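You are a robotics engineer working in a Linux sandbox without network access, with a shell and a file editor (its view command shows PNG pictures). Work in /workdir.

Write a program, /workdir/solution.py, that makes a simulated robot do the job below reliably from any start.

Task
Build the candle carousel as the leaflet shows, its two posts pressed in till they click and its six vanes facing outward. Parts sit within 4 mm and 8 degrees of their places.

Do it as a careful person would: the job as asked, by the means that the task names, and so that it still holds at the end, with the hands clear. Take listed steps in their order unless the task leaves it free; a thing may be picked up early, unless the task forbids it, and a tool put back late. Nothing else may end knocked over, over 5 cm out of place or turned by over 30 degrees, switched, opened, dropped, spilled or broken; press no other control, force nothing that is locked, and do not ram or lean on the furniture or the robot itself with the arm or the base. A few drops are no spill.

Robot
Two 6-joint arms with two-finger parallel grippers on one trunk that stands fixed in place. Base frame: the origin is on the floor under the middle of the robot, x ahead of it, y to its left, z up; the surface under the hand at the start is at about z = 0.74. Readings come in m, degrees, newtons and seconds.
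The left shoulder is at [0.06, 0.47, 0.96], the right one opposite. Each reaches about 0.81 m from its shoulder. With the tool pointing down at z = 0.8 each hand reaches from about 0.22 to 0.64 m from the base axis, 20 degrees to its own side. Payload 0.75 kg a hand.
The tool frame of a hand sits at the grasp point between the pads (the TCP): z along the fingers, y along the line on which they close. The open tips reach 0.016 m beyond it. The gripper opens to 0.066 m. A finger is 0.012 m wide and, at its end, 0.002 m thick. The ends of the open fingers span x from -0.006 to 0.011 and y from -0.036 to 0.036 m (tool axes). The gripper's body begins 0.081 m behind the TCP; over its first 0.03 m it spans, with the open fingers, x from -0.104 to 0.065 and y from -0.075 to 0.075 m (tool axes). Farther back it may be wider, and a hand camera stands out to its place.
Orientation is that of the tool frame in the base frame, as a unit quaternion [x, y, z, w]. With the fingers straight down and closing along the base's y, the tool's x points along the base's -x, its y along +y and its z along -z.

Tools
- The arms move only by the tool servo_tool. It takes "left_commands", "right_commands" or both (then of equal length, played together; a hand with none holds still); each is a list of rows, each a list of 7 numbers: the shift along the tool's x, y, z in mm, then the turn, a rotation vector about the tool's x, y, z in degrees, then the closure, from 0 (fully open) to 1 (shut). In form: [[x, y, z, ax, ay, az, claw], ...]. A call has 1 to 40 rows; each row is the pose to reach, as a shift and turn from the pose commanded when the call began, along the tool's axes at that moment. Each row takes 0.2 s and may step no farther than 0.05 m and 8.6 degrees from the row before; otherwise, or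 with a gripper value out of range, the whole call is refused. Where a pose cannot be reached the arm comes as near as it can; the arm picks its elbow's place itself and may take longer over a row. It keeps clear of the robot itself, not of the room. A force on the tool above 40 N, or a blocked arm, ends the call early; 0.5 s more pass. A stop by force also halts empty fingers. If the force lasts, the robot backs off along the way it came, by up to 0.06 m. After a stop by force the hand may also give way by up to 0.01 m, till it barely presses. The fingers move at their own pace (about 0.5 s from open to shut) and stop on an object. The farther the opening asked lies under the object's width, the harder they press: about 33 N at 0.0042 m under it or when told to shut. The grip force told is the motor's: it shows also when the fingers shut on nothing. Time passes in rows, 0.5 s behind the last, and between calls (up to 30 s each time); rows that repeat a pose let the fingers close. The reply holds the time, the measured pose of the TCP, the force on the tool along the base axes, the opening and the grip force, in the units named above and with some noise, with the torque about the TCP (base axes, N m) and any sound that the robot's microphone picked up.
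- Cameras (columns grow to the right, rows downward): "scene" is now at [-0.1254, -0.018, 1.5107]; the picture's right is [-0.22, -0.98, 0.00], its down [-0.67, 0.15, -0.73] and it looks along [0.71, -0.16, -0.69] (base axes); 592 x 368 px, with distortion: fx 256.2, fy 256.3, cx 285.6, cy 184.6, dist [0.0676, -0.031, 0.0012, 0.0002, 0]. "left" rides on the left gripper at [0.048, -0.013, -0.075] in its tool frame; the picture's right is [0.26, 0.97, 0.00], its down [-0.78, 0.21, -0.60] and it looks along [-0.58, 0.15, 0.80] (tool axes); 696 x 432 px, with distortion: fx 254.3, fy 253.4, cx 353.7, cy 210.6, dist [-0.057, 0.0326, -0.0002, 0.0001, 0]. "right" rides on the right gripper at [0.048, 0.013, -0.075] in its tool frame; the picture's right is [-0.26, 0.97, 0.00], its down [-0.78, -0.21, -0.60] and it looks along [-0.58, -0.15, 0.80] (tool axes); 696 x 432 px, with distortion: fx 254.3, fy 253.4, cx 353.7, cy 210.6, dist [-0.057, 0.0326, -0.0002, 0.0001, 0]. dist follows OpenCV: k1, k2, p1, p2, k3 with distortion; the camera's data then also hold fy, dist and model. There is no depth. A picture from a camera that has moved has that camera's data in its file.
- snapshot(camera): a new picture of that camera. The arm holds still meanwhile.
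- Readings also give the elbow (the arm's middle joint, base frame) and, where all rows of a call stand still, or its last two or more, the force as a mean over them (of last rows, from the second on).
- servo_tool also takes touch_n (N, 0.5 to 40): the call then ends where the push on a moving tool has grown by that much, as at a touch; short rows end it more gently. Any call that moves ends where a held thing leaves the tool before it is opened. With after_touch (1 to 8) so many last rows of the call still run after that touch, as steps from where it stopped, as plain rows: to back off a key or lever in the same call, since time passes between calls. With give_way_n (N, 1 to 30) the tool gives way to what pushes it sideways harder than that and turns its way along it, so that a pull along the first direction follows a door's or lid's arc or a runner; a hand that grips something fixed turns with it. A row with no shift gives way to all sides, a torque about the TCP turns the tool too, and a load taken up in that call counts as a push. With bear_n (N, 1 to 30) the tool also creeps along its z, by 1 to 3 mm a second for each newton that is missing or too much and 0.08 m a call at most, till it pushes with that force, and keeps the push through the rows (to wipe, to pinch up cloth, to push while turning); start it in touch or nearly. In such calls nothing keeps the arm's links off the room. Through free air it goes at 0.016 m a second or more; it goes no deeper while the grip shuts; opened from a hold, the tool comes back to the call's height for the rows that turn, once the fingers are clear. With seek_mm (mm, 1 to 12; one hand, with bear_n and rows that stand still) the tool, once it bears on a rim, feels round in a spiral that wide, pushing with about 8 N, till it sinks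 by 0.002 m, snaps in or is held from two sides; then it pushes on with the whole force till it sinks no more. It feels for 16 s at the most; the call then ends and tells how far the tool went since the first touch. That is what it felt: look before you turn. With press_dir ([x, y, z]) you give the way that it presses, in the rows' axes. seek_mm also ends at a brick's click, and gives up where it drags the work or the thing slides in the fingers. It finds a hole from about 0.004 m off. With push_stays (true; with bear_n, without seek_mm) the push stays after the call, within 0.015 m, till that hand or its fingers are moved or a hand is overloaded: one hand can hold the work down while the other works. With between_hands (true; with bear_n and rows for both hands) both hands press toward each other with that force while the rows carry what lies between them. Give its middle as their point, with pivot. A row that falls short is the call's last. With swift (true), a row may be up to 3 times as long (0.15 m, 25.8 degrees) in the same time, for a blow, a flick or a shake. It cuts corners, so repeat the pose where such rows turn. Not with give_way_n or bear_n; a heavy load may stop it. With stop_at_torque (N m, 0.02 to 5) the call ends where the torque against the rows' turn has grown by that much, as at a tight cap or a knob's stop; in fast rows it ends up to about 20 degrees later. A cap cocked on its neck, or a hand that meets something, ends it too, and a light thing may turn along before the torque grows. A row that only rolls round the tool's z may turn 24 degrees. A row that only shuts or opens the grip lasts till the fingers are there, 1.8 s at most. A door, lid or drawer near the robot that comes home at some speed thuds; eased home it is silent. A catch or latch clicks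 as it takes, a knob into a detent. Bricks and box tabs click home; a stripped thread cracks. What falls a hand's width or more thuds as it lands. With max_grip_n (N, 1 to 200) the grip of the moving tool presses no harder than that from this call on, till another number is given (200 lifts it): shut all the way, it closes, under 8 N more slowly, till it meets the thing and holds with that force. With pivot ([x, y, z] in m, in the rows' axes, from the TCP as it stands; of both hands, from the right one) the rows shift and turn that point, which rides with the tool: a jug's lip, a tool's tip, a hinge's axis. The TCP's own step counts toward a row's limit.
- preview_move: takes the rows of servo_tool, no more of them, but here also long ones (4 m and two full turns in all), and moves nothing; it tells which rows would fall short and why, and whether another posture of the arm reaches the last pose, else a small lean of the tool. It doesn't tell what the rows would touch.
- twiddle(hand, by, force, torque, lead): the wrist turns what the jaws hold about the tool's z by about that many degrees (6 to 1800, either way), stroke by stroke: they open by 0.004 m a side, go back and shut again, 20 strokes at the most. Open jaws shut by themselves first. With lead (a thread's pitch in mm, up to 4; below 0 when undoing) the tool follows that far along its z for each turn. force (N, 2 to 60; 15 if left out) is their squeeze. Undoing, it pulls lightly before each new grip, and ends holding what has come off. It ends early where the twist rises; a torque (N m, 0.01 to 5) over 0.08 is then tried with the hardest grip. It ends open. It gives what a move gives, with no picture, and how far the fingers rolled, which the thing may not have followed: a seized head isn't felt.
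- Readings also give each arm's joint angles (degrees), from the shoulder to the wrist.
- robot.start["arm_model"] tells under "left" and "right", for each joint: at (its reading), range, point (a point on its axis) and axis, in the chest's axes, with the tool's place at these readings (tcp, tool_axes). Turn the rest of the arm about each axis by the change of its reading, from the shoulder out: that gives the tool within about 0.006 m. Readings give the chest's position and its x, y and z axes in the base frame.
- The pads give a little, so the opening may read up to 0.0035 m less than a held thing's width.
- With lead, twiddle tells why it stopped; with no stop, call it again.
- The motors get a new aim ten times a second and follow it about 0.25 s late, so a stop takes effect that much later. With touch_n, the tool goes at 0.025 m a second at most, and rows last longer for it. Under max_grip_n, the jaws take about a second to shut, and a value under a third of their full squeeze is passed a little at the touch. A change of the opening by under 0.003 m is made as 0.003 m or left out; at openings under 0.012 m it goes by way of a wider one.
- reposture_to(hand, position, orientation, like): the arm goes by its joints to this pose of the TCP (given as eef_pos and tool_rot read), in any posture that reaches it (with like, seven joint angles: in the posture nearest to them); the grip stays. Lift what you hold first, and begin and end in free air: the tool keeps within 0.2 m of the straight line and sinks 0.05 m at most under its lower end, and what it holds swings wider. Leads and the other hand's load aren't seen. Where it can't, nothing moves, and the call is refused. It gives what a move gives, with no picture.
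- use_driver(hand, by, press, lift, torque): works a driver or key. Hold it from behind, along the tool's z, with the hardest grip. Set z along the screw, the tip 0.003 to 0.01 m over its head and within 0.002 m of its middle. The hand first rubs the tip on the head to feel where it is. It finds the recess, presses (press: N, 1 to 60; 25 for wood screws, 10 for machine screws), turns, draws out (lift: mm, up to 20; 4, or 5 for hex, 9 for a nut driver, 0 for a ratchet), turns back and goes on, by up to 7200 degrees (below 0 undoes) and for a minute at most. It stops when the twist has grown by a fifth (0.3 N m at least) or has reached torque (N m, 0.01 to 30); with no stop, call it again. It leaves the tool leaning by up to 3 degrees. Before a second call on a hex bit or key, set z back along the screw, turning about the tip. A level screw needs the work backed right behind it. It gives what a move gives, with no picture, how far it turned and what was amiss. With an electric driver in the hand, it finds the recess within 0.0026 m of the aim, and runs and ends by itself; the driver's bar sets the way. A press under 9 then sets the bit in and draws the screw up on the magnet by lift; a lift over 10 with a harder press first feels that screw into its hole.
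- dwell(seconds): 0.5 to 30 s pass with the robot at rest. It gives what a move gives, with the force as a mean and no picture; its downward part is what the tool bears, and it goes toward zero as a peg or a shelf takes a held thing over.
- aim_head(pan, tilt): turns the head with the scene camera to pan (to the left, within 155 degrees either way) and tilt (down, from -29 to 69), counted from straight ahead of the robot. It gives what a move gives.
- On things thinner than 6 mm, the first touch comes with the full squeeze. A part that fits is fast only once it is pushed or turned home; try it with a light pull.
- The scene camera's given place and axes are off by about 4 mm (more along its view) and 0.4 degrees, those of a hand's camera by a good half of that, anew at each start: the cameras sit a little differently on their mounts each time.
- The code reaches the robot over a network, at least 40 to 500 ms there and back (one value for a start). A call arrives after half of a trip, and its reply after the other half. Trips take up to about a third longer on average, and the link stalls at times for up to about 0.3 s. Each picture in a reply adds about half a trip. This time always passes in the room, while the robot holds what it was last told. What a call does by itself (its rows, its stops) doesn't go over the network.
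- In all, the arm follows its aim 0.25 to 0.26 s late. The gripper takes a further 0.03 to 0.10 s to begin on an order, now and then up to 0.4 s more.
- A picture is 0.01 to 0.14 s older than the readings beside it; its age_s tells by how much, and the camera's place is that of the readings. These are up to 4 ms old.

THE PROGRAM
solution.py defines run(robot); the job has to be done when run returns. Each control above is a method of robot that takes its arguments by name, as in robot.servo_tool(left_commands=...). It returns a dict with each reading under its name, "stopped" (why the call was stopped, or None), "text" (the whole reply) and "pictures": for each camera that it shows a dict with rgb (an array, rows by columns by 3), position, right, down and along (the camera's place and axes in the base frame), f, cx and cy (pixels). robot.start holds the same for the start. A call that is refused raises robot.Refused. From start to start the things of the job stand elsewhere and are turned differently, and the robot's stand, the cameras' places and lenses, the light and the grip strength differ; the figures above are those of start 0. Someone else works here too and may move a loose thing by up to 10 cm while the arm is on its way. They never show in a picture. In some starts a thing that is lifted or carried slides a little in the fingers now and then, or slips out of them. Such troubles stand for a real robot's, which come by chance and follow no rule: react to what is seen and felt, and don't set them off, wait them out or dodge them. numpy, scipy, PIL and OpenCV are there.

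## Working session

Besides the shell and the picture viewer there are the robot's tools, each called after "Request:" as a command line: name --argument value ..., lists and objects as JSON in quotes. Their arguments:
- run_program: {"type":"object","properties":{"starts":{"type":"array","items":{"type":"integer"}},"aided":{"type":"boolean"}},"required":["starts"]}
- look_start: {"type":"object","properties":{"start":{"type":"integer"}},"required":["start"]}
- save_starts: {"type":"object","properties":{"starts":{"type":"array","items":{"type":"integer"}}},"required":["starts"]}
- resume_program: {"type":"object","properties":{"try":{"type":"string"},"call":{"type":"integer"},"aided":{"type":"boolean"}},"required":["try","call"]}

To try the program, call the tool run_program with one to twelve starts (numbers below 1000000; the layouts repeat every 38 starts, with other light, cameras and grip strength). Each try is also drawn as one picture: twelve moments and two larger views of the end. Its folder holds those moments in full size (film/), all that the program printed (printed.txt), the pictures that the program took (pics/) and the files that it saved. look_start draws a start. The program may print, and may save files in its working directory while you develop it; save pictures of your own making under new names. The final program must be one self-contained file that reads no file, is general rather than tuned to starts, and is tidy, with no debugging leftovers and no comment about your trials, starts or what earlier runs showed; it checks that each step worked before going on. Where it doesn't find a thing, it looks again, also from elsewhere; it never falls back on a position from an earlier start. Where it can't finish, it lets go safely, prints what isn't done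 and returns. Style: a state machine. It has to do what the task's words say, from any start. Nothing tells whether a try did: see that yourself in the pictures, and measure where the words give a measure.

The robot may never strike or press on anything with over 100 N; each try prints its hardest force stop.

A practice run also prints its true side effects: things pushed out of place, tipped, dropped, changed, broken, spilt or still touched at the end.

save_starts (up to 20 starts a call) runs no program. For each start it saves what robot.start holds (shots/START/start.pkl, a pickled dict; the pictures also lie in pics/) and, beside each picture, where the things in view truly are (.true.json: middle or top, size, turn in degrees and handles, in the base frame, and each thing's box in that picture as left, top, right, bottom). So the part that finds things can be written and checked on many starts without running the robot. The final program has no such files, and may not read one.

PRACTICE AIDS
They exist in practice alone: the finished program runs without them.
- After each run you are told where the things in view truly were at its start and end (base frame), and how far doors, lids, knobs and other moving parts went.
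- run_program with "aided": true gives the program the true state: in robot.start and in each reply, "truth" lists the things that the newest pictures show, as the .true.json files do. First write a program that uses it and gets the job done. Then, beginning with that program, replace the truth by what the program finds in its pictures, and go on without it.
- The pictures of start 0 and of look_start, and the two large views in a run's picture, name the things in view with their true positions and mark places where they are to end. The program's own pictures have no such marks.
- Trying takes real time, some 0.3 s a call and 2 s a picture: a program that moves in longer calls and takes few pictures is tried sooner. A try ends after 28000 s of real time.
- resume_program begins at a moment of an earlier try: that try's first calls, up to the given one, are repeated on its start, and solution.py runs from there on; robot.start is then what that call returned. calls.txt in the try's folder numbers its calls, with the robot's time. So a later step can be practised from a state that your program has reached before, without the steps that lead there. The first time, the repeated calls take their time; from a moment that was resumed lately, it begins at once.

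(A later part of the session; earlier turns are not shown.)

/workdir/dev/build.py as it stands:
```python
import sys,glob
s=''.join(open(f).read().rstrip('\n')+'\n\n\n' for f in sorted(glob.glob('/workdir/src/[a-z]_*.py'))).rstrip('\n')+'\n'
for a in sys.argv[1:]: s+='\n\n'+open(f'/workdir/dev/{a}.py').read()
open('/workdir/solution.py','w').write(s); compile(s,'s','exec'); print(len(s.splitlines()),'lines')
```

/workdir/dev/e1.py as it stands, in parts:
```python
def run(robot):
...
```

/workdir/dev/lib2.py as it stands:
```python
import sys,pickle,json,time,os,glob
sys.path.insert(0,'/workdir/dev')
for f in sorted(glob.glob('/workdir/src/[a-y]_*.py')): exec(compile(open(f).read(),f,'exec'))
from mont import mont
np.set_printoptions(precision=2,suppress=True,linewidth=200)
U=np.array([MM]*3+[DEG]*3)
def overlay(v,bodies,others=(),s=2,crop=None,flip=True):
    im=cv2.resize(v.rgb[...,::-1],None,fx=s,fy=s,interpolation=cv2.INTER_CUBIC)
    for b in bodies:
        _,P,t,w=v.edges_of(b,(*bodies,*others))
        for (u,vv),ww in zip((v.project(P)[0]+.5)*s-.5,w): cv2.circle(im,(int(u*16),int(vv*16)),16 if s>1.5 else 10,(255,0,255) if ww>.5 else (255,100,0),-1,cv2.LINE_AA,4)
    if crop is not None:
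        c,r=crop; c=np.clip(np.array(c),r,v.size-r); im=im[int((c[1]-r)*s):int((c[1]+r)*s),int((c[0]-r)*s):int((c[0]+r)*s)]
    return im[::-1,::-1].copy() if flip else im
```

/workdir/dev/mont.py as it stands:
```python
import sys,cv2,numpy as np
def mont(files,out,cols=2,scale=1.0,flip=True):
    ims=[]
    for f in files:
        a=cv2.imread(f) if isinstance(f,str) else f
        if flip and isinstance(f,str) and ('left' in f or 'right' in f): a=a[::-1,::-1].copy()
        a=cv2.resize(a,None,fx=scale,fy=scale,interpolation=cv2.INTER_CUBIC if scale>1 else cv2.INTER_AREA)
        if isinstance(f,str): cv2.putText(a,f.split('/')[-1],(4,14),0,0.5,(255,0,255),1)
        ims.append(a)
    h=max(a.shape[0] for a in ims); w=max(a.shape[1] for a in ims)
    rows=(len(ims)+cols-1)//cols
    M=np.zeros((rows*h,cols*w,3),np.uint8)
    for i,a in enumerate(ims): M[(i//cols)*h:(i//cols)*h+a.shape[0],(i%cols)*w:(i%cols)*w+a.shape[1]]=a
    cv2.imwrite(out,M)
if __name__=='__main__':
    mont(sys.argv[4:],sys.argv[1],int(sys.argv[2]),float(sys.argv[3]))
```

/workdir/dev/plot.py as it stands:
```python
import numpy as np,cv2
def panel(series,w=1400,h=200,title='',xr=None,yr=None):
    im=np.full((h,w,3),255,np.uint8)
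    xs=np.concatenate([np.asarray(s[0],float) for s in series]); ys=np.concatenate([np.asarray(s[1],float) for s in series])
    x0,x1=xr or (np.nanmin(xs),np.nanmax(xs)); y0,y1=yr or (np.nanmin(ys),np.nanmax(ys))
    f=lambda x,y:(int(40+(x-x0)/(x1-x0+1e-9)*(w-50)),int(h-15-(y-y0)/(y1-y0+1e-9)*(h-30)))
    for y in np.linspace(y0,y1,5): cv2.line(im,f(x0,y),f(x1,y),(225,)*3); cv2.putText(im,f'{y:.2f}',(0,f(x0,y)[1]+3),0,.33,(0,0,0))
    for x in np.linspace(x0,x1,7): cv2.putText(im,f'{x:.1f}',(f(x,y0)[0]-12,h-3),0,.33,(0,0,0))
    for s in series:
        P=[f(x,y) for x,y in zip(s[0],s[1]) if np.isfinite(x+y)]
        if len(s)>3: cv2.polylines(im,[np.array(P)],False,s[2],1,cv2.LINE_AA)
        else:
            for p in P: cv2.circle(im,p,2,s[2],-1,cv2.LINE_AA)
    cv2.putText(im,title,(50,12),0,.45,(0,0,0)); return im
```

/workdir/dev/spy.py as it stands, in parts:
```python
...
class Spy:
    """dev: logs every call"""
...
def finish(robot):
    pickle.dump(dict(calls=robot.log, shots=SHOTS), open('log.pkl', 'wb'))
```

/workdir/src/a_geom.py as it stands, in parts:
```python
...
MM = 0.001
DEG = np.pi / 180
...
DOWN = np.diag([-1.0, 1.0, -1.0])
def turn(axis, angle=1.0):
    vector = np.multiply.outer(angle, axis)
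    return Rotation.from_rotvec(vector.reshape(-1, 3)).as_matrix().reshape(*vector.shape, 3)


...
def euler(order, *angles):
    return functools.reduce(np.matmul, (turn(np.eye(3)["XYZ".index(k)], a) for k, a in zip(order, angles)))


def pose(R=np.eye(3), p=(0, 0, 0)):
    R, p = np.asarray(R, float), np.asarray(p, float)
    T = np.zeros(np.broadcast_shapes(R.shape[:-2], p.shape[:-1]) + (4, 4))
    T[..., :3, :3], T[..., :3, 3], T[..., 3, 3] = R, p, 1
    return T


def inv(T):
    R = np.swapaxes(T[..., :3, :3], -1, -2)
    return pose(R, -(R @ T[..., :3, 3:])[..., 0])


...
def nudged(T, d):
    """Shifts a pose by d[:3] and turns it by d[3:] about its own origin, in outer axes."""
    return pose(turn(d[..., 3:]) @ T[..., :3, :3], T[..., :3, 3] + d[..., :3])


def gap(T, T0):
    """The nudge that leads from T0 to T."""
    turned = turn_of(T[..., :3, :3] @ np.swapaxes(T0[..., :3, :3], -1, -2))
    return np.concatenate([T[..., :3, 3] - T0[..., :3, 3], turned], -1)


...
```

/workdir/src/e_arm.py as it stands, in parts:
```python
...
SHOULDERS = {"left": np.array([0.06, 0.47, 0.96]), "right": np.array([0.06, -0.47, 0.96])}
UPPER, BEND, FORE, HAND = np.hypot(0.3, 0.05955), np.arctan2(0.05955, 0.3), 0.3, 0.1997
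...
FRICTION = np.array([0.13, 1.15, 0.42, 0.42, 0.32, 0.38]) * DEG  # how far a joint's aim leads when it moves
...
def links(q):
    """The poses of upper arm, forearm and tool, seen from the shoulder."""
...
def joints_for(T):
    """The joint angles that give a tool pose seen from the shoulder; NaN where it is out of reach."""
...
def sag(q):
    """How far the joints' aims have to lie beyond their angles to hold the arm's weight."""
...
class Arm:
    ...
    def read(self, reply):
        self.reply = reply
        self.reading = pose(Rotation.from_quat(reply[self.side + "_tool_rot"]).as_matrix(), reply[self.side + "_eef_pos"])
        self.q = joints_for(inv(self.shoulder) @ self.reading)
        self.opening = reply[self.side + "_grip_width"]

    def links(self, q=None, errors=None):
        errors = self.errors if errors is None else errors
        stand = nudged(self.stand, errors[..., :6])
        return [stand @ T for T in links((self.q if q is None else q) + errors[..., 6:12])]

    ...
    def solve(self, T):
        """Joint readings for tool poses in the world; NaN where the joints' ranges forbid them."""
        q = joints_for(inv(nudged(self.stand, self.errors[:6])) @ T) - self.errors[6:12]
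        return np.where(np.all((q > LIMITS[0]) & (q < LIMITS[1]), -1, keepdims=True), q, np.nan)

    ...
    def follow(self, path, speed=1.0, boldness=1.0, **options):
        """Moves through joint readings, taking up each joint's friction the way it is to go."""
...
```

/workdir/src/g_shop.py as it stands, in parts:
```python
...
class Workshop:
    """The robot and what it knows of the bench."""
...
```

View /workdir/pics/m.png

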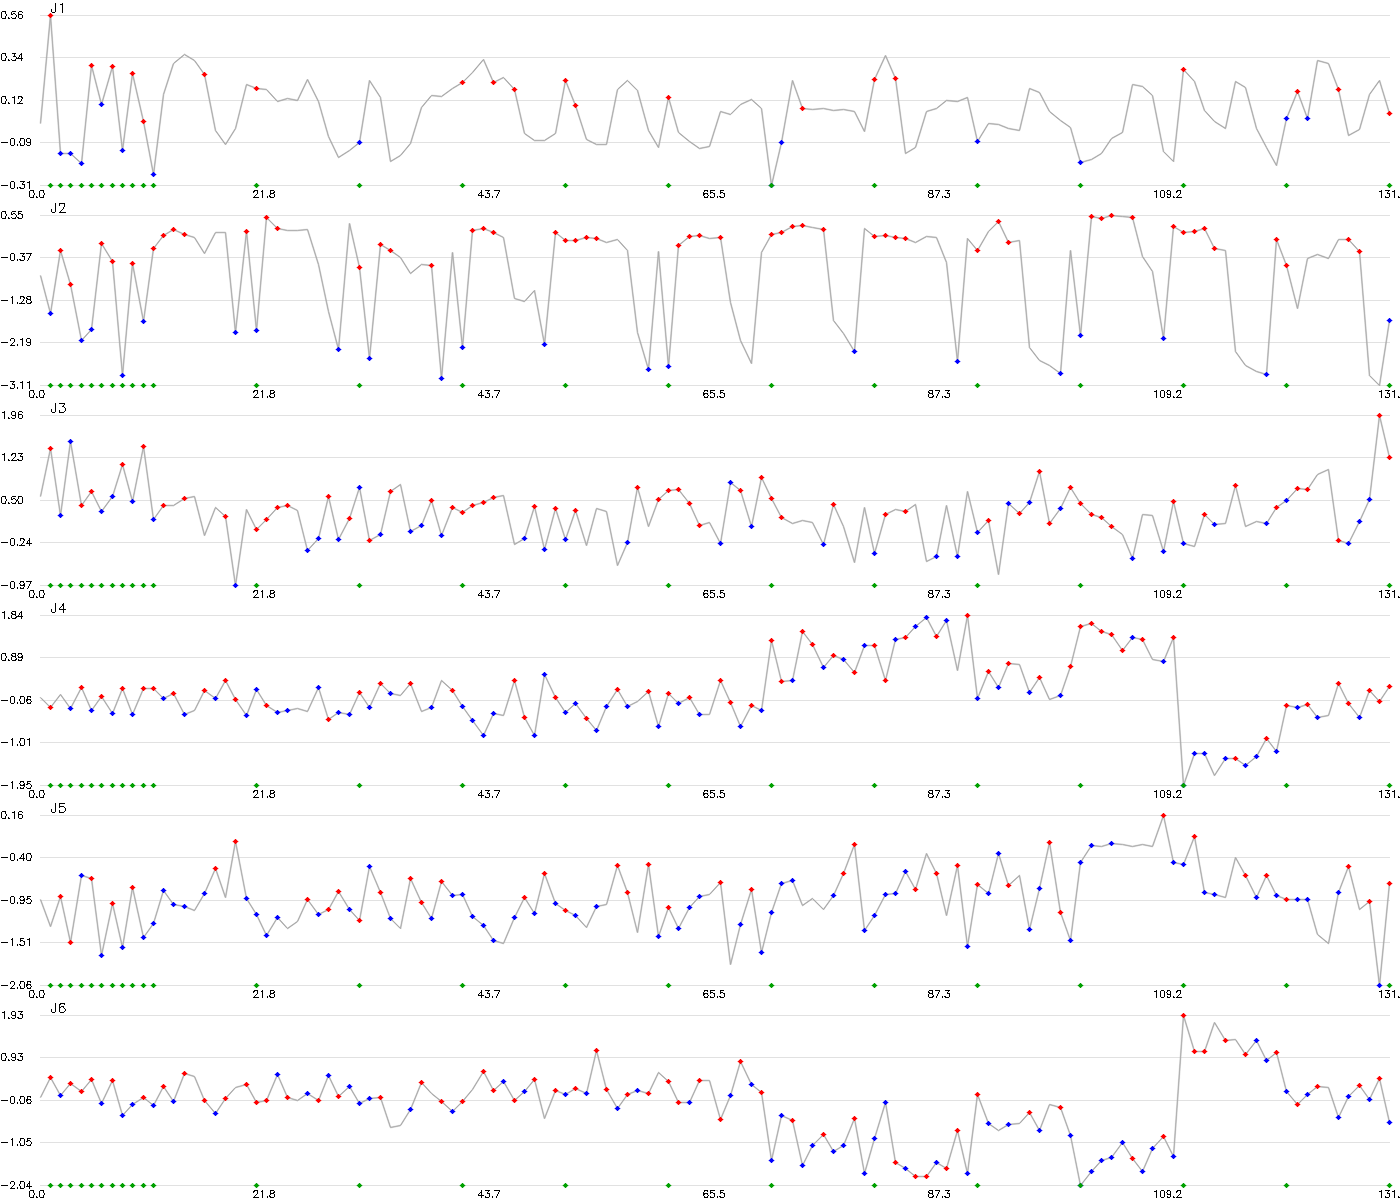

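```bash
cd /workdir; cat > dev/an7.py <<'E'
exec(open('dev/lib2.py').read())
from plot import panel
from scipy.optimize import least_squares
def load(run,side):
    L=pickle.load(open(f'runs/{run}/log.pkl','rb'))['calls']; st=pickle.load(open(f"shots/{int(run.split('start')[1])%38}/start.pkl",'rb'))
    sh=pose(p=SHOULDERS[side]); rd=lambda r: joints_for(inv(sh)@pose(Rotation.from_quat(r[side+'_tool_rot']).as_matrix(),r[side+'_eef_pos']))
    q=rd(st); C=links(q+sag(q))[2]; Q=[];CC=[];end=[];QA=[]
    for n,name,kw,r in L:
        if name=='servo_tool' and side+'_commands' in kw:
            row=np.array(kw[side+'_commands']); Cs=C@pose(turn(row[:,3:6]*DEG),row[:,:3]*MM); C=Cs[-1]; Q.append(rd(r)); CC+=list(Cs); end.append(len(CC)-1)
            QA.append(np.array(r[side+'_joint angles'])[[0,1,3,4,5,6]]*DEG*([-1,1,1,-1,1,-1] if side=='left' else 1))
    return q,np.array(Q),np.array(CC),np.array(end),np.array(QA)
def grav(q):
    upper,fore,tool=links(q); e=fore[:,:3,3]; w=tool[:,:3,3]-tool[:,:3,2]*HAND
    R4=fore[:,:3,:3]@turn(Z,q[:,3])
    ax=[None,upper[:,:3,1],upper[:,:3,1],fore[:,:3,2],R4[:,:,1],tool[:,:3,2]]; pt=[0,0*e,e,w,w,w]
    M=[(1,.8,e*.6),(2,.75,(e+w)/2),(5,.85,w+tool[:,:3,2]*.085-tool[:,:3,0]*.008)]
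    return np.array([0*q[:,0]]+[sum(m*9.81*np.sum(ax[j]*np.cross(c-pt[j],-Z),1) for k,m,c in M if j<=k) for j in range(1,6)]).T
def model(x,q0,CC):
    c=joints_for(nudged(pose(p=[.3,0,0]),x[:6]*U)@pose(p=[-.3,0,0])@CC); c=np.where(np.isnan(c),np.roll(c,2,0),c); g=grav(np.nan_to_num(c)); d=(x[6:12]+x[18:24]*abs(g))*DEG; c=c+x[12:18]*g*DEG
    q=q0.copy(); out=[]
    for ck,dk in zip(c,d): q=np.clip(q,ck-dk,ck+dk); out.append(q)
    return np.array(out),c
if __name__=='__main__':
  for st in (36,11,26):
    for side in SHOULDERS:
        q0,Q,CC,end,QA=load(f'010_start{st}',side)
        x0=np.r_[np.zeros(6),FRICTION/DEG,0,.25,.25,1,1,1,np.zeros(6)]
        f=lambda x:np.r_[np.nan_to_num((model(x,q0,CC)[0][end]-Q).ravel()/DEG),(x-x0)*.1]
        x=least_squares(f,x0,loss='soft_l1',f_scale=.15,max_nfev=12).x; m,c=model(x,q0,CC); r=(Q-m[end])/DEG
        print(st,side,'off',x[:6],'d',x[6:12],'g',x[12:18],'dg',x[18:24],'\n     rms',np.nanstd(r,0),'diff',np.nanstd(np.diff(r,axis=0),0),'ik-vs-read',np.std((Q-QA)/DEG,0))
        if st==36 and side=='left':
            E=(c[end]-Q)/DEG; dQ=np.r_[Q[:1]*0,np.diff(Q,axis=0)]/DEG; k=np.arange(len(Q)); ims=[]
            for j in range(6):
                up,dn=dQ[:,j]>.15,dQ[:,j]<-.15
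                ims.append(panel([(k,E[:,j],(170,)*3,'l'),(k,(c[end]-m[end])[:,j]/DEG,(0,200,0),'l'),(k[up],E[up,j],(0,0,255)),(k[dn],E[dn,j],(255,0,0))],title=f'J{j+1}'))
            cv2.imwrite('pics/m.png',np.vstack(ims))
E
OMP_NUM_THREADS=1 python dev/an7.py
```

```text
36 left off [ 1.05 -0.52  4.54  0.07  0.03 -0.14] d [ 0.14  0.77 -0.48  0.18  0.23  0.19] g [-0.    0.17  0.11  0.86  0.47  0.91] dg [ 0.    0.07  0.21 -0.02 -0.08  0.57] 
     rms [0.08 0.15 0.28 0.26 0.26 0.32] diff [0.08 0.17 0.35 0.37 0.36 0.44] ik-vs-read [0.03 0.05 0.1  0.1  0.1  0.12]
36 right off [ 0.03  0.06  0.1  -0.19  0.32 -0.14] d [0.16 1.15 0.42 0.29 0.4  0.31] g [-0.    0.11  0.04  1.01  1.06  1.  ] dg [-0.   -0.01  0.01 -0.01  0.01 -0.  ] 
     rms [0.11 0.17 0.21 0.32 0.26 0.43] diff [0.13 0.19 0.26 0.34 0.38 0.41] ik-vs-read [0.04 0.05 0.07 0.09 0.09 0.09]
11 left off [-0.93  0.77  5.04  0.07  0.01  0.03] d [0.14 0.54 0.35 0.17 0.24 0.2 ] g [-0.    0.17  0.09  0.13  0.42  1.69] dg [0.   0.08 0.01 0.19 0.09 1.48] 
     rms [0.12 0.14 0.26 0.34 0.25 0.4 ] diff [0.14 0.17 0.28 0.45 0.32 0.53] ik-vs-read [0.04 0.05 0.07 0.17 0.08 0.18]
11 right off [-1.13 -1.26  5.01 -0.24  0.16 -0.05] d [0.17 0.32 0.22 0.14 0.16 0.15] g [-0.    0.19  0.08  0.58 -0.    0.56] dg [-0.    0.11  0.04 -0.16  0.19 -0.06] 
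     rms [0.1  0.21 0.44 0.28 0.31 0.31] diff [0.11 0.26 0.49 0.38 0.34 0.41] ik-vs-read [0.04 0.07 0.13 0.12 0.11 0.12]
26 left off [-0.03 -0.22  0.17  0.36  0.08  0.07] d [0.16 1.13 0.42 0.23 0.37 0.23] g [-0.    0.12  0.09  0.95  1.12  1.  ] dg [ 0.    0.03  0.01 -0.03 -0.01 -0.  ] 
     rms [0.11 0.14 0.31 0.3  0.27 0.36] diff [0.12 0.14 0.35 0.42 0.33 0.48] ik-vs-read [0.04 0.05 0.1  0.11 0.1  0.11]
26 right off [-0.16 -0.71  4.8  -0.06  0.01 -0.06] d [0.1  0.57 0.51 0.08 0.25 0.14] g [0.   0.15 0.13 0.74 0.39 0.52] dg [ 0.    0.07 -0.02  0.49 -0.04  4.  ] 
     rms [0.08 0.1  0.15 0.35 0.22 0.4 ] diff [0.1  0.13 0.17 0.41 0.28 0.5 ] ik-vs-read [0.04 0.04 0.06 0.15 0.08 0.16]
```

View /workdir/pics/m.png

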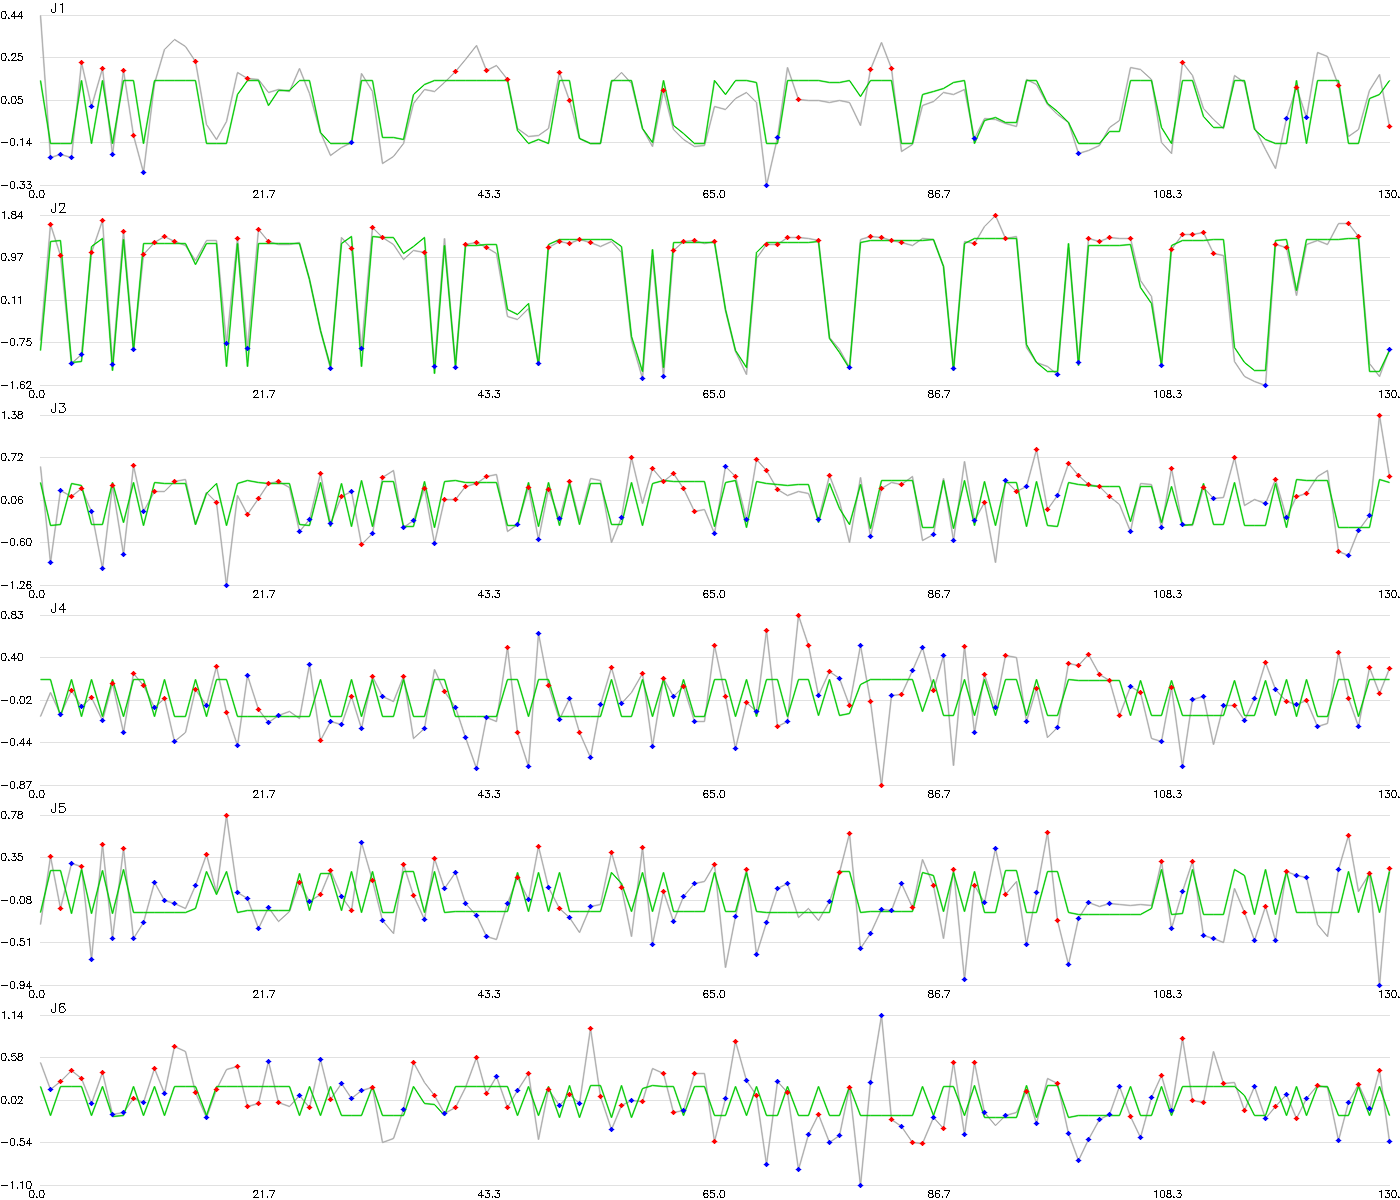

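```bash
cd /workdir; cat > dev/an8.py <<'E'
import sys; sys.argv=['x']; exec(open('dev/an7.py').read().split("if __name__")[0])
x=np.r_[0,0,4.8,0,0,0, .14,.55,.4,.18,.24,.2, 0,.17,.1,.6,.45,.6, 0,.075,0,0,0,0]
RR=[];ST=[];CT=[]
for st in (36,11,26):
    for side in SHOULDERS:
        q0,Q,CC,end,QA=load(f'010_start{st}',side)
        def f(y): return np.nan_to_num((model(np.r_[y,x[6:]],q0,CC)[0][end]-Q).ravel()/DEG)
        y=least_squares(f,x[:6],loss='soft_l1',f_scale=.15,max_nfev=6,diff_step=1e-3).x; m,c=model(np.r_[y,x[6:]],q0,CC)
        r=gap(links(Q)[2],links(np.nan_to_num(m[end]))[2])/U; n=np.diff(np.r_[-1,end]); step=gap(CC[end],CC[np.maximum(end-1,0)])/U; tot=gap(CC[end],CC[np.maximum(end-n,0)])/U
        print(st,side,y,'cart rms',r.std(0),'diff',np.diff(r,axis=0)[n[1:]<6].std(0))
        if st==36 and side=='left':
            for k in range(40,72): print(k,n[k],'dcmd',(c[end[k]]-c[end[k-1]])/DEG,'dq',(Q[k]-Q[k-1])/DEG,'e',(c[end[k]]-Q[k])/DEG,'r',r[k])
        RR.append((Q-m[end])/DEG); CT.append(r); ST.append(np.c_[step,n])
RR=np.vstack(RR); CT=np.vstack(CT); ST=np.vstack(ST); ok=np.isfinite(RR).all(1)&(abs(RR).max(1)<2)&(ST[:,6]<6)
print(np.corrcoef(RR[ok].T)); print(np.corrcoef(CT[ok].T,np.tanh(ST[ok,:6].T/[[1],[1],[1],[.2],[.2],[.2]]))[:6])
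E
OMP_NUM_THREADS=1 python dev/an8.py
```

```text
36 left [ 0.98 -0.37  4.85  0.07  0.03 -0.15] cart rms [0.65 0.76 1.47 0.19 0.17 0.19] diff [0.65 0.77 1.79 0.24 0.21 0.23]
40 8 dcmd [  7.15 -38.25  49.32 -10.84 -31.52  22.54] dq [  7.09 -35.67  49.42 -10.65 -31.73  22.46] e [ 0.19 -1.33  0.05 -0.11  0.22 -0.08] r [-0.6   0.04 -3.98  0.18 -0.   -0.2 ]
41 2 dcmd [ 0.06  2.96  0.8  -0.53 -1.8   0.18] dq [ 0.01  0.48  0.6  -0.23 -1.49 -0.08] e [ 0.24  1.15  0.26 -0.41 -0.1   0.18] r [-0.58 -0.07 -0.02  0.09 -0.22 -0.19]
42 2 dcmd [ 0.05  0.69  0.65 -0.55 -1.27  0.55] dq [-0.02  0.65  0.59 -0.25 -1.15  0.16] e [ 0.31  1.2   0.32 -0.72 -0.22  0.57] r [-0.78 -0.13  0.49  0.15 -0.22 -0.08]
43 2 dcmd [ 0.07  0.3   0.29 -0.45 -0.6   0.55] dq [ 0.18  0.41  0.19 -0.96 -0.39  1.02] e [ 0.19  1.09  0.42 -0.2  -0.43  0.11] r [-0.69 -0.02 -0.13  0.15  0.05 -0.16]
44 2 dcmd [0. 0. 0. 0. 0. 0.] dq [-0.02  0.11 -0.03  0.05  0.03 -0.22] e [ 0.21  0.98  0.46 -0.25 -0.46  0.32] r [-0.79 -0.12 -1.03  0.19  0.19 -0.03]
45 2 dcmd [ 0.13 -1.31 -0.86  0.99 -0.11  0.03] dq [ 0.2  -0.03  0.03  0.25 -0.47  0.43] e [ 0.15 -0.29 -0.43  0.49 -0.1  -0.08] r [-0.3  -0.54 -0.5  -0.12  0.05 -0.09]
46 2 dcmd [-0.23 -0.09 -0.17  0.1   0.9  -1.06] dq [-0.   -0.02 -0.28  0.95  0.64 -1.28] e [-0.07 -0.37 -0.33 -0.35  0.16  0.14] r [ 0.61  0.42 -0.22  0.24 -0.17  0.03]
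47 2 dcmd [-0.15  0.22  0.84 -1.56 -0.51  0.8 ] dq [-0.11 -0.01  0.27 -1.22 -0.29  0.58] e [-0.11 -0.14  0.24 -0.69 -0.06  0.36] r [ 0.26  0.69 -1.16  0.26 -0.28 -0.09]
48 2 dcmd [ 0.02 -1.64 -1.44  1.04  1.96 -0.86] dq [ 0.01 -0.51 -0.64 -0.28  1.42  0.  ] e [-0.11 -1.26 -0.56  0.63  0.48 -0.5 ] r [-0.76 -0.43 -2.37 -0.07  0.23 -0.05]
49 2 dcmd [-0.03  2.79  1.37  0.62 -2.06  1.03] dq [-0.07  0.43  0.58  1.13 -1.64  0.37] e [-0.07  1.1   0.22  0.11  0.07  0.16] r [-0.35 -0.23 -0.49 -0.04 -0.17 -0.09]
50 16 dcmd [  1.12  20.64 -23.73  -2.84   3.09 -88.32] dq [  0.86  20.52 -23.31  -2.51   3.33 -88.13] e [ 0.18  1.21 -0.21 -0.22 -0.17 -0.03] r [-0.59 -0.22  0.59  0.1   0.21  0.02]
51 6 dcmd [ 0.06  1.18  1.85 -0.09 -3.04  2.12] dq [ 0.19  1.22  1.27 -0.3  -2.94  1.98] e [ 0.05  1.17  0.37 -0.01 -0.26  0.11] r [ 0.36  0.61 -0.62 -0.01  0.13  0.08]
52 2 dcmd [-0.26  0.53 -0.71 -0.04 -0.2  -1.1 ] dq [-0.09  0.44 -0.11  0.29 -0.04 -0.97] e [-0.12  1.25 -0.23 -0.35 -0.42 -0.01] r [0.1  0.17 0.59 0.07 0.03 0.05]
53 2 dcmd [-0.06  0.34  0.77 -0.45 -0.54  1.54] dq [-0.03  0.4   0.11 -0.19 -0.8   0.55] e [-0.14  1.2   0.43 -0.6  -0.15  0.98] r [ 0.79  0.29  0.11 -0.07  0.03  0.46]
54 2 dcmd [0. 0. 0. 0. 0. 0.] dq [-0.    0.08  0.04 -0.53 -0.03  0.89] e [-0.14  1.11  0.39 -0.07 -0.13  0.08] r [-0.01 -0.11 -0.89 -0.03  0.01 -0.02]
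55 2 dcmd [ 0.32  0.16 -1.06  0.86  1.02 -1.11] dq [ 0.04  0.07 -0.11  0.49  0.5  -0.68] e [ 0.14  1.2  -0.57  0.3   0.39 -0.35] r [-0.35  0.26 -0.91  0.    0.02 -0.04]
56 2 dcmd [ 0.06 -0.14 -0.26 -0.63 -0.11  0.55] dq [ 0.02  0.09 -0.64 -0.27  0.24  0.25] e [ 0.18  0.98 -0.18 -0.06  0.04 -0.04] r [-0.11 -0.98  0.27 -0.03 -0.06 -0.2 ]
57 2 dcmd [ 0.04 -1.83  1.08 -0.02 -0.48 -0.73] dq [ 0.1  -0.06  0.16 -0.13  0.02 -0.8 ] e [ 0.13 -0.79  0.74  0.05 -0.46  0.04] r [ 0.42 -1.06  1.57 -0.29  0.23  0.26]
58 2 dcmd [-0.22 -1.02 -0.66  1.14  1.37  0.38] dq [-0.01 -0.25  0.05  0.95  0.46  0.4 ] e [-0.08 -1.57  0.02  0.25  0.45  0.02] r [ 0.85 -1.04 -1.68 -0.08 -0.14 -0.08]
59 2 dcmd [-0.06  2.46  0.97 -1.67 -1.43  0.3 ] dq [ 0.02 -0.03  0.42 -0.93 -0.44 -0.14] e [-0.16  0.92  0.57 -0.49 -0.54  0.45] r [ 0.03  0.81 -2.73  0.4   0.2   0.04]
60 17 dcmd [  0.56 -19.1    7.22   3.96  16.88  89.54] dq [  0.3  -16.66   7.45   3.28  16.31  89.62] e [ 0.1  -1.52  0.34  0.18  0.02  0.37] r [-0.42  0.98 -4.76  0.46  0.52  0.17]
61 2 dcmd [-0.2   2.76  0.98 -1.26 -2.55  0.21] dq [-0.02  0.21  0.86 -1.07 -2.24  0.73] e [-0.08  1.03  0.46 -0.01 -0.29 -0.15] r [-0.12 -0.27 -0.61  0.04  0.03 -0.24]
62 2 dcmd [-0.04  0.61  0.72  1.3  -0.62 -1.04] dq [ 0.01  0.41  0.94  1.19 -0.88 -1.07] e [-0.12  1.23  0.24  0.1  -0.03 -0.12] r [ 0.33  0.39  0.18 -0.07 -0.12  0.1 ]
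63 2 dcmd [-0.05  0.4   0.04 -1.58 -0.21  1.59] dq [-0.02  0.39  0.4  -1.23 -0.34  1.11] e [-0.16  1.24 -0.12 -0.25  0.1   0.36] r [-0.54  1.35 -1.87  0.07  0.06  0.18]
64 2 dcmd [0. 0. 0. 0. 0. 0.] dq [-0.01  0.06 -0.04  0.   -0.02 -0.01] e [-0.15  1.18 -0.08 -0.25  0.12  0.37] r [-0.44  1.15 -2.17  0.07  0.06  0.18]
65 2 dcmd [ 0.33  0.23 -1.39  1.05  0.84 -0.69] dq [ 0.15  0.19 -1.01  0.3   0.67  0.21] e [ 0.03  1.22 -0.46  0.5   0.29 -0.53] r [ 0.28  0.27  0.59 -0.17  0.04 -0.07]
66 2 dcmd [-0.06 -1.35  0.68  0.12 -0.93 -0.28] dq [-0.05  0.05 -0.36  0.63  0.12 -0.85] e [ 0.01 -0.18  0.58 -0.01 -0.75  0.04] r [0.57 0.7  1.38 0.18 0.1  0.14]
67 2 dcmd [ 0.07 -0.84  0.74 -1.26 -0.49  1.21] dq [ 0.02 -0.01  0.9  -0.75 -1.01  0.46] e [ 0.06 -1.01  0.42 -0.52 -0.24  0.79] r [ 1.25  0.94  0.4   0.02 -0.03  0.48]
68 2 dcmd [ 0.03 -0.61 -1.8   0.91  2.41 -0.93] dq [ 0.01 -0.15 -1.14  0.46  1.93 -0.41] e [ 0.09 -1.47 -0.24 -0.07  0.25  0.27] r [ 1.21  0.32 -2.51  0.18  0.14  0.39]
69 2 dcmd [-0.01  2.34  1.86 -1.08 -2.07  1.27] dq [ 0.04 -0.01  0.93 -0.98 -1.2   1.47] e [ 0.04  0.87  0.69 -0.16 -0.62  0.08] r [ 0.56  0.41 -1.32  0.27  0.21 -0.07]
70 8 dcmd [-11.04   3.4    3.07  30.54  -5.98 -56.07] dq [-10.66   3.13   3.23  29.68  -6.3  -55.18] e [-0.34  1.15  0.53  0.7  -0.3  -0.82] r [ 0.99  0.35  0.48 -0.04  0.16 -0.08]
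71 6 dcmd [-0.17  1.32  0.55  1.18 -1.34 -1.54] dq [-0.38  1.31  0.84  2.14 -1.69 -2.63] e [-0.12  1.16  0.24 -0.25  0.05  0.27] r [ 0.33 -0.01 -0.17 -0.14 -0.2   0.08]
36 right [ 0.07  0.31  4.38 -0.13  0.09 -0.03] cart rms [0.73 0.64 0.86 0.15 0.14 0.19] diff [0.71 0.78 1.02 0.21 0.18 0.23]
11 left [-0.86  0.68  5.02  0.04 -0.01  0.03] cart rms [0.92 0.88 1.22 0.19 0.18 0.16] diff [0.88 0.85 1.24 0.22 0.21 0.21]
11 right [-0.94 -1.11  4.49 -0.26  0.17 -0.04] cart rms [0.88 0.85 1.78 0.19 0.19 0.17] diff [0.84 0.87 2.07 0.23 0.22 0.21]
26 left [-0.26 -0.3   4.48  0.2  -0.14 -0.04] cart rms [0.64 0.55 1.75 0.18 0.16 0.15] diff [0.6  0.69 2.18 0.23 0.2  0.18]
26 right [-0.46 -0.95  5.02 -0.05 -0.01 -0.07] cart rms [0.58 0.53 0.67 0.15 0.18 0.18] diff [0.68 0.67 0.93 0.19 0.22 0.23]
[[ 1.    0.01 -0.05 -0.31  0.06  0.37]
 [ 0.01  1.   -0.55 -0.01  0.34 -0.03]
 [-0.05 -0.55  1.    0.04 -0.68 -0.01]
 [-0.31 -0.01  0.04  1.   -0.06 -0.86]
 [ 0.06  0.34 -0.68 -0.06  1.    0.06]
 [ 0.37 -0.03 -0.01 -0.86  0.06  1.  ]]
[[ 1.   -0.    0.31 -0.02 -0.4   0.03 -0.23 -0.07 -0.   -0.01  0.03 -0.01]
 [-0.    1.   -0.06  0.52 -0.02  0.25 -0.09 -0.07 -0.12  0.    0.06 -0.05]
 [ 0.31 -0.06  1.   -0.15 -0.46 -0.08 -0.    0.01 -0.24  0.05  0.01  0.09]
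 [-0.02  0.52 -0.15  1.   -0.01  0.02 -0.03 -0.11 -0.03 -0.17 -0.   -0.05]
 [-0.4  -0.02 -0.46 -0.01  1.    0.01  0.12  0.07  0.09  0.   -0.18  0.08]
 [ 0.03  0.25 -0.08  0.02  0.01  1.   -0.06 -0.06 -0.   -0.03  0.09 -0.15]]
```

```bash
cd /workdir; cat > dev/e2.py <<'E'
def run(robot):
    robot = Spy(robot); shop = Workshop(robot)
    for arm in shop.arms:
        sg = np.sign(SHOULDERS[arm.side][1])
        arm.follow([arm.solve(pose(euler('ZY', -sg * 40 * DEG, -(20 if sg > 0 else 0) * DEG) @ DOWN, [.42, sg * .15, .97]))])
    def mv(*zs, x=0, **kw):
        rows = [[x, 0, z, 0, 0, 0, 0] for z in zs]; r = robot.servo_tool(left_commands=rows, right_commands=rows, **kw)
        for a in shop.arms: a.read(r)
        return np.array([a.reading for a in shop.arms])
    def cyc(name, zs, n=8, **kw):
        A, B, C = [], [], []
        for k in range(n):
            mv(-zs[-1]); A.append(mv(*zs, **kw)); B.append(mv(0))
        A, B = np.array(A), np.array(B); f = lambda A: gap(A, A[0]) / U
        print(name, '\n  sd', f(A).std(0).mean(0), 'after still', f(B).std(0).mean(0), 'change mean', (gap(B, A) / U).mean((0, 1)), 'sd', (gap(B, A) / U).std(0).mean(0), flush=True)
    cyc('one row', [35])
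    cyc('4 rows', [9, 18, 27, 35])
    cyc('eased', [20, 30, 33, 34.5, 35])
    cyc('4 rows + 3 still', [9, 18, 27, 35, 35, 35, 35])
    cyc('12 rows', list(np.linspace(0, 35, 13)[1:]))
    cyc('touch', [35], touch_n=15)
    A = np.array([mv(0) for k in range(10)]); print((gap(A, A[0]) / U)[:, 0])
    A = np.array([mv(.3) for k in range(20)]); print((gap(A, A[0]) / U)[:, 1])
    A = np.array([mv(.05) for k in range(10)]); print((gap(A, A[0]) / U)[:, 1])
    finish(robot)
E
python dev/build.py spy e2
```

```text
1152 lines
```

Request:
run_program --starts '[36]' --aided true

```text
start 36: the program ran to its end; ended at 251 s after 186 calls; force stops 0; side effects: none; picture: runs/011_start36/film.png
truly, at the start (base frame, m): red tealight middle [0.333, -0.104, 0.757], turned -159.0 degrees; red tealight middle [0.314, 0.023, 0.757], turned -106.0 degrees; red tealight middle [0.316, 0.15, 0.757], turned 57.0 degrees; red tealight middle [0.402, 0.132, 0.757], turned -90.0 degrees; carousel rotor middle [0.475, 0.232, 0.829], turned -90.0 degrees; little tree middle [0.58, 0.157, 0.784], turned -90.0 degrees; little tree middle [0.58, 0.107, 0.784], turned -90.0 degrees; bridge bar middle [0.59, -0.283, 0.765], turned -90.0 degrees; vane hub middle [0.495, 0.117, 0.768], turned -90.0 degrees; carousel vane middle [0.371, -0.208, 0.767], turned 0.0 degrees; carousel vane middle [0.371, -0.273, 0.767], turned 0.0 degrees; carousel vane middle [0.424, -0.333, 0.771], turned -3.0 degrees; carousel vane middle [0.486, -0.208, 0.767], turned 0.0 degrees; carousel vane middle [0.468, -0.294, 0.765], turned 163.0 degrees; carousel vane middle [0.334, -0.418, 0.754], turned -1.0 degrees; carousel post middle [0.58, 0.262, 0.817], turned -90.0 degrees
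truly, at the end (base frame, m): red tealight middle [0.333, -0.104, 0.757], turned -159.0 degrees; red tealight middle [0.314, 0.023, 0.757], turned -106.0 degrees; red tealight middle [0.316, 0.15, 0.757], turned 57.0 degrees; red tealight middle [0.402, 0.132, 0.757], turned -90.0 degrees; carousel rotor middle [0.475, 0.232, 0.829], turned -90.0 degrees; little tree middle [0.58, 0.157, 0.784], turned -90.0 degrees; little tree middle [0.58, 0.107, 0.784], turned -90.0 degrees; bridge bar middle [0.59, -0.283, 0.765], turned -90.0 degrees; vane hub middle [0.495, 0.117, 0.768], turned -90.0 degrees; carousel vane middle [0.371, -0.208, 0.767], turned 0.0 degrees; carousel vane middle [0.371, -0.273, 0.767], turned 0.0 degrees; carousel vane middle [0.424, -0.333, 0.771], turned -3.0 degrees; carousel vane middle [0.486, -0.208, 0.767], turned 0.0 degrees; carousel vane middle [0.468, -0.294, 0.765], turned 163.0 degrees; carousel vane middle [0.334, -0.418, 0.754], turned -1.0 degrees; carousel post middle [0.58, 0.262, 0.817], turned -90.0 degrees
.52 -0.02  0.06 -0.01] sd [0.19 0.19 0.26 0.03 0.06 0.02]
4 rows 
  sd [0.38 0.35 0.66 0.06 0.05 0.03] after still [0.33 0.35 0.61 0.05 0.05 0.04] change mean [-0.11 -0.05 -0.57 -0.02  0.01  0.01] sd [0.14 0.08 0.2  0.04 0.03 0.02]
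eased 
  sd [0.27 0.31 0.65 0.06 0.04 0.02] after still [0.27 0.31 0.62 0.07 0.05 0.03] change mean [-0.09 -0.01 -0.32  0.02  0.03  0.  ] sd [0.06 0.04 0.05 0.04 0.04 0.  ]
4 rows + 3 still 
  sd [0.53 0.43 0.68 0.06 0.03 0.04] after still [0.52 0.41 0.67 0.06 0.03 0.05] change mean [-0.08 -0.01 -0.33 -0.    0.01  0.01] sd [0.04 0.05 0.02 0.04 0.04 0.04]
12 rows 
  sd [0.28 0.33 0.49 0.08 0.05 0.06] after still [0.27 0.33 0.58 0.07 0.04 0.06] change mean [-0.06  0.   -0.43 -0.01  0.01 -0.01] sd [0.06 0.05 0.14 0.04 0.04 0.02]
touch 
  sd [0.64 0.86 0.99 0.06 0.06 0.04] after still [0.62 0.86 0.96 0.07 0.04 0.05] change mean [-0.05 -0.01 -0.53 -0.02  0.02 -0.  ] sd [0.09 0.12 0.18 0.04 0.04 0.  ]
[[ 0.    0.    0.    0.    0.    0.  ]
 [ 0.    0.1  -0.2   0.04  0.11 -0.01]
 [ 0.    0.2  -0.5   0.04  0.11 -0.01]
 [ 0.2   0.3  -0.7   0.04  0.11 -0.01]
 [ 0.2   0.4  -0.9   0.02  0.11  0.1 ]
 [ 0.2   0.4  -1.1   0.06  0.22  0.09]
 [-0.1   0.6  -1.3   0.06  0.22  0.09]
 [-0.1   0.6  -1.5   0.06  0.22  0.09]
 [ 0.    0.7  -1.6   0.06  0.22  0.09]
 [ 0.    0.7  -1.8   0.06  0.22  0.09]]
[[ 0.    0.    0.    0.    0.    0.  ]
 [ 0.   -0.1  -0.3   0.    0.    0.  ]
 [ 0.   -0.2  -0.5   0.    0.    0.  ]
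 [ 0.   -0.2  -0.5  -0.   -0.   -0.11]
 [ 0.   -0.3  -2.1  -0.   -0.   -0.11]
 [-0.1  -0.4  -2.4  -0.   -0.   -0.11]
 [ 0.   -0.5  -2.6  -0.   -0.   -0.11]
 [ 0.2  -0.6  -2.6  -0.   -0.   -0.11]
 [ 0.3  -0.6  -2.8  -0.   -0.   -0.11]
 [ 0.3  -0.7  -3.1  -0.   -0.   -0.11]
 [ 0.2  -1.   -3.2  -0.15  0.07 -0.11]
 [ 0.3  -1.   -3.4  -0.   -0.   -0.11]
 [ 0.3  -1.1  -3.7  -0.   -0.   -0.11]
 [ 0.3  -1.3  -4.2  -0.15  0.07 -0.11]
 [ 0.6  -1.2  -4.5  -0.   -0.   -0.11]
 [ 0.6  -1.3  -4.7  -0.   -0.   -0.22]
 [ 0.6  -1.   -4.6  -0.   -0.   -0.22]
 [ 0.6  -1.1  -4.7  -0.   -0.   -0.22]
 [ 1.3  -0.8  -4.9   0.15 -0.07 -0.22]
 [ 1.2  -0.9  -5.2   0.15 -0.07 -0.22]]
[[ 0.    0.    0.    0.    0.    0.  ]
 [-0.1  -0.1  -0.2   0.    0.    0.  ]
 [-0.1  -0.1  -0.4  -0.11 -0.04  0.  ]
 [-0.2   0.   -0.6   0.    0.    0.  ]
 [-0.3  -0.2  -0.9  -0.15  0.07  0.  ]
 [-0.4  -0.3  -1.1  -0.15  0.07  0.  ]
 [-0.2  -0.4  -1.6  -0.11 -0.04  0.  ]
 [-0.3  -0.5  -1.9  -0.15  0.07  0.  ]
 [-0.5  -0.7  -2.3  -0.15  0.07  0.  ]
 [-0.5  -0.8  -2.5  -0.15  0.07  0.  ]]
```

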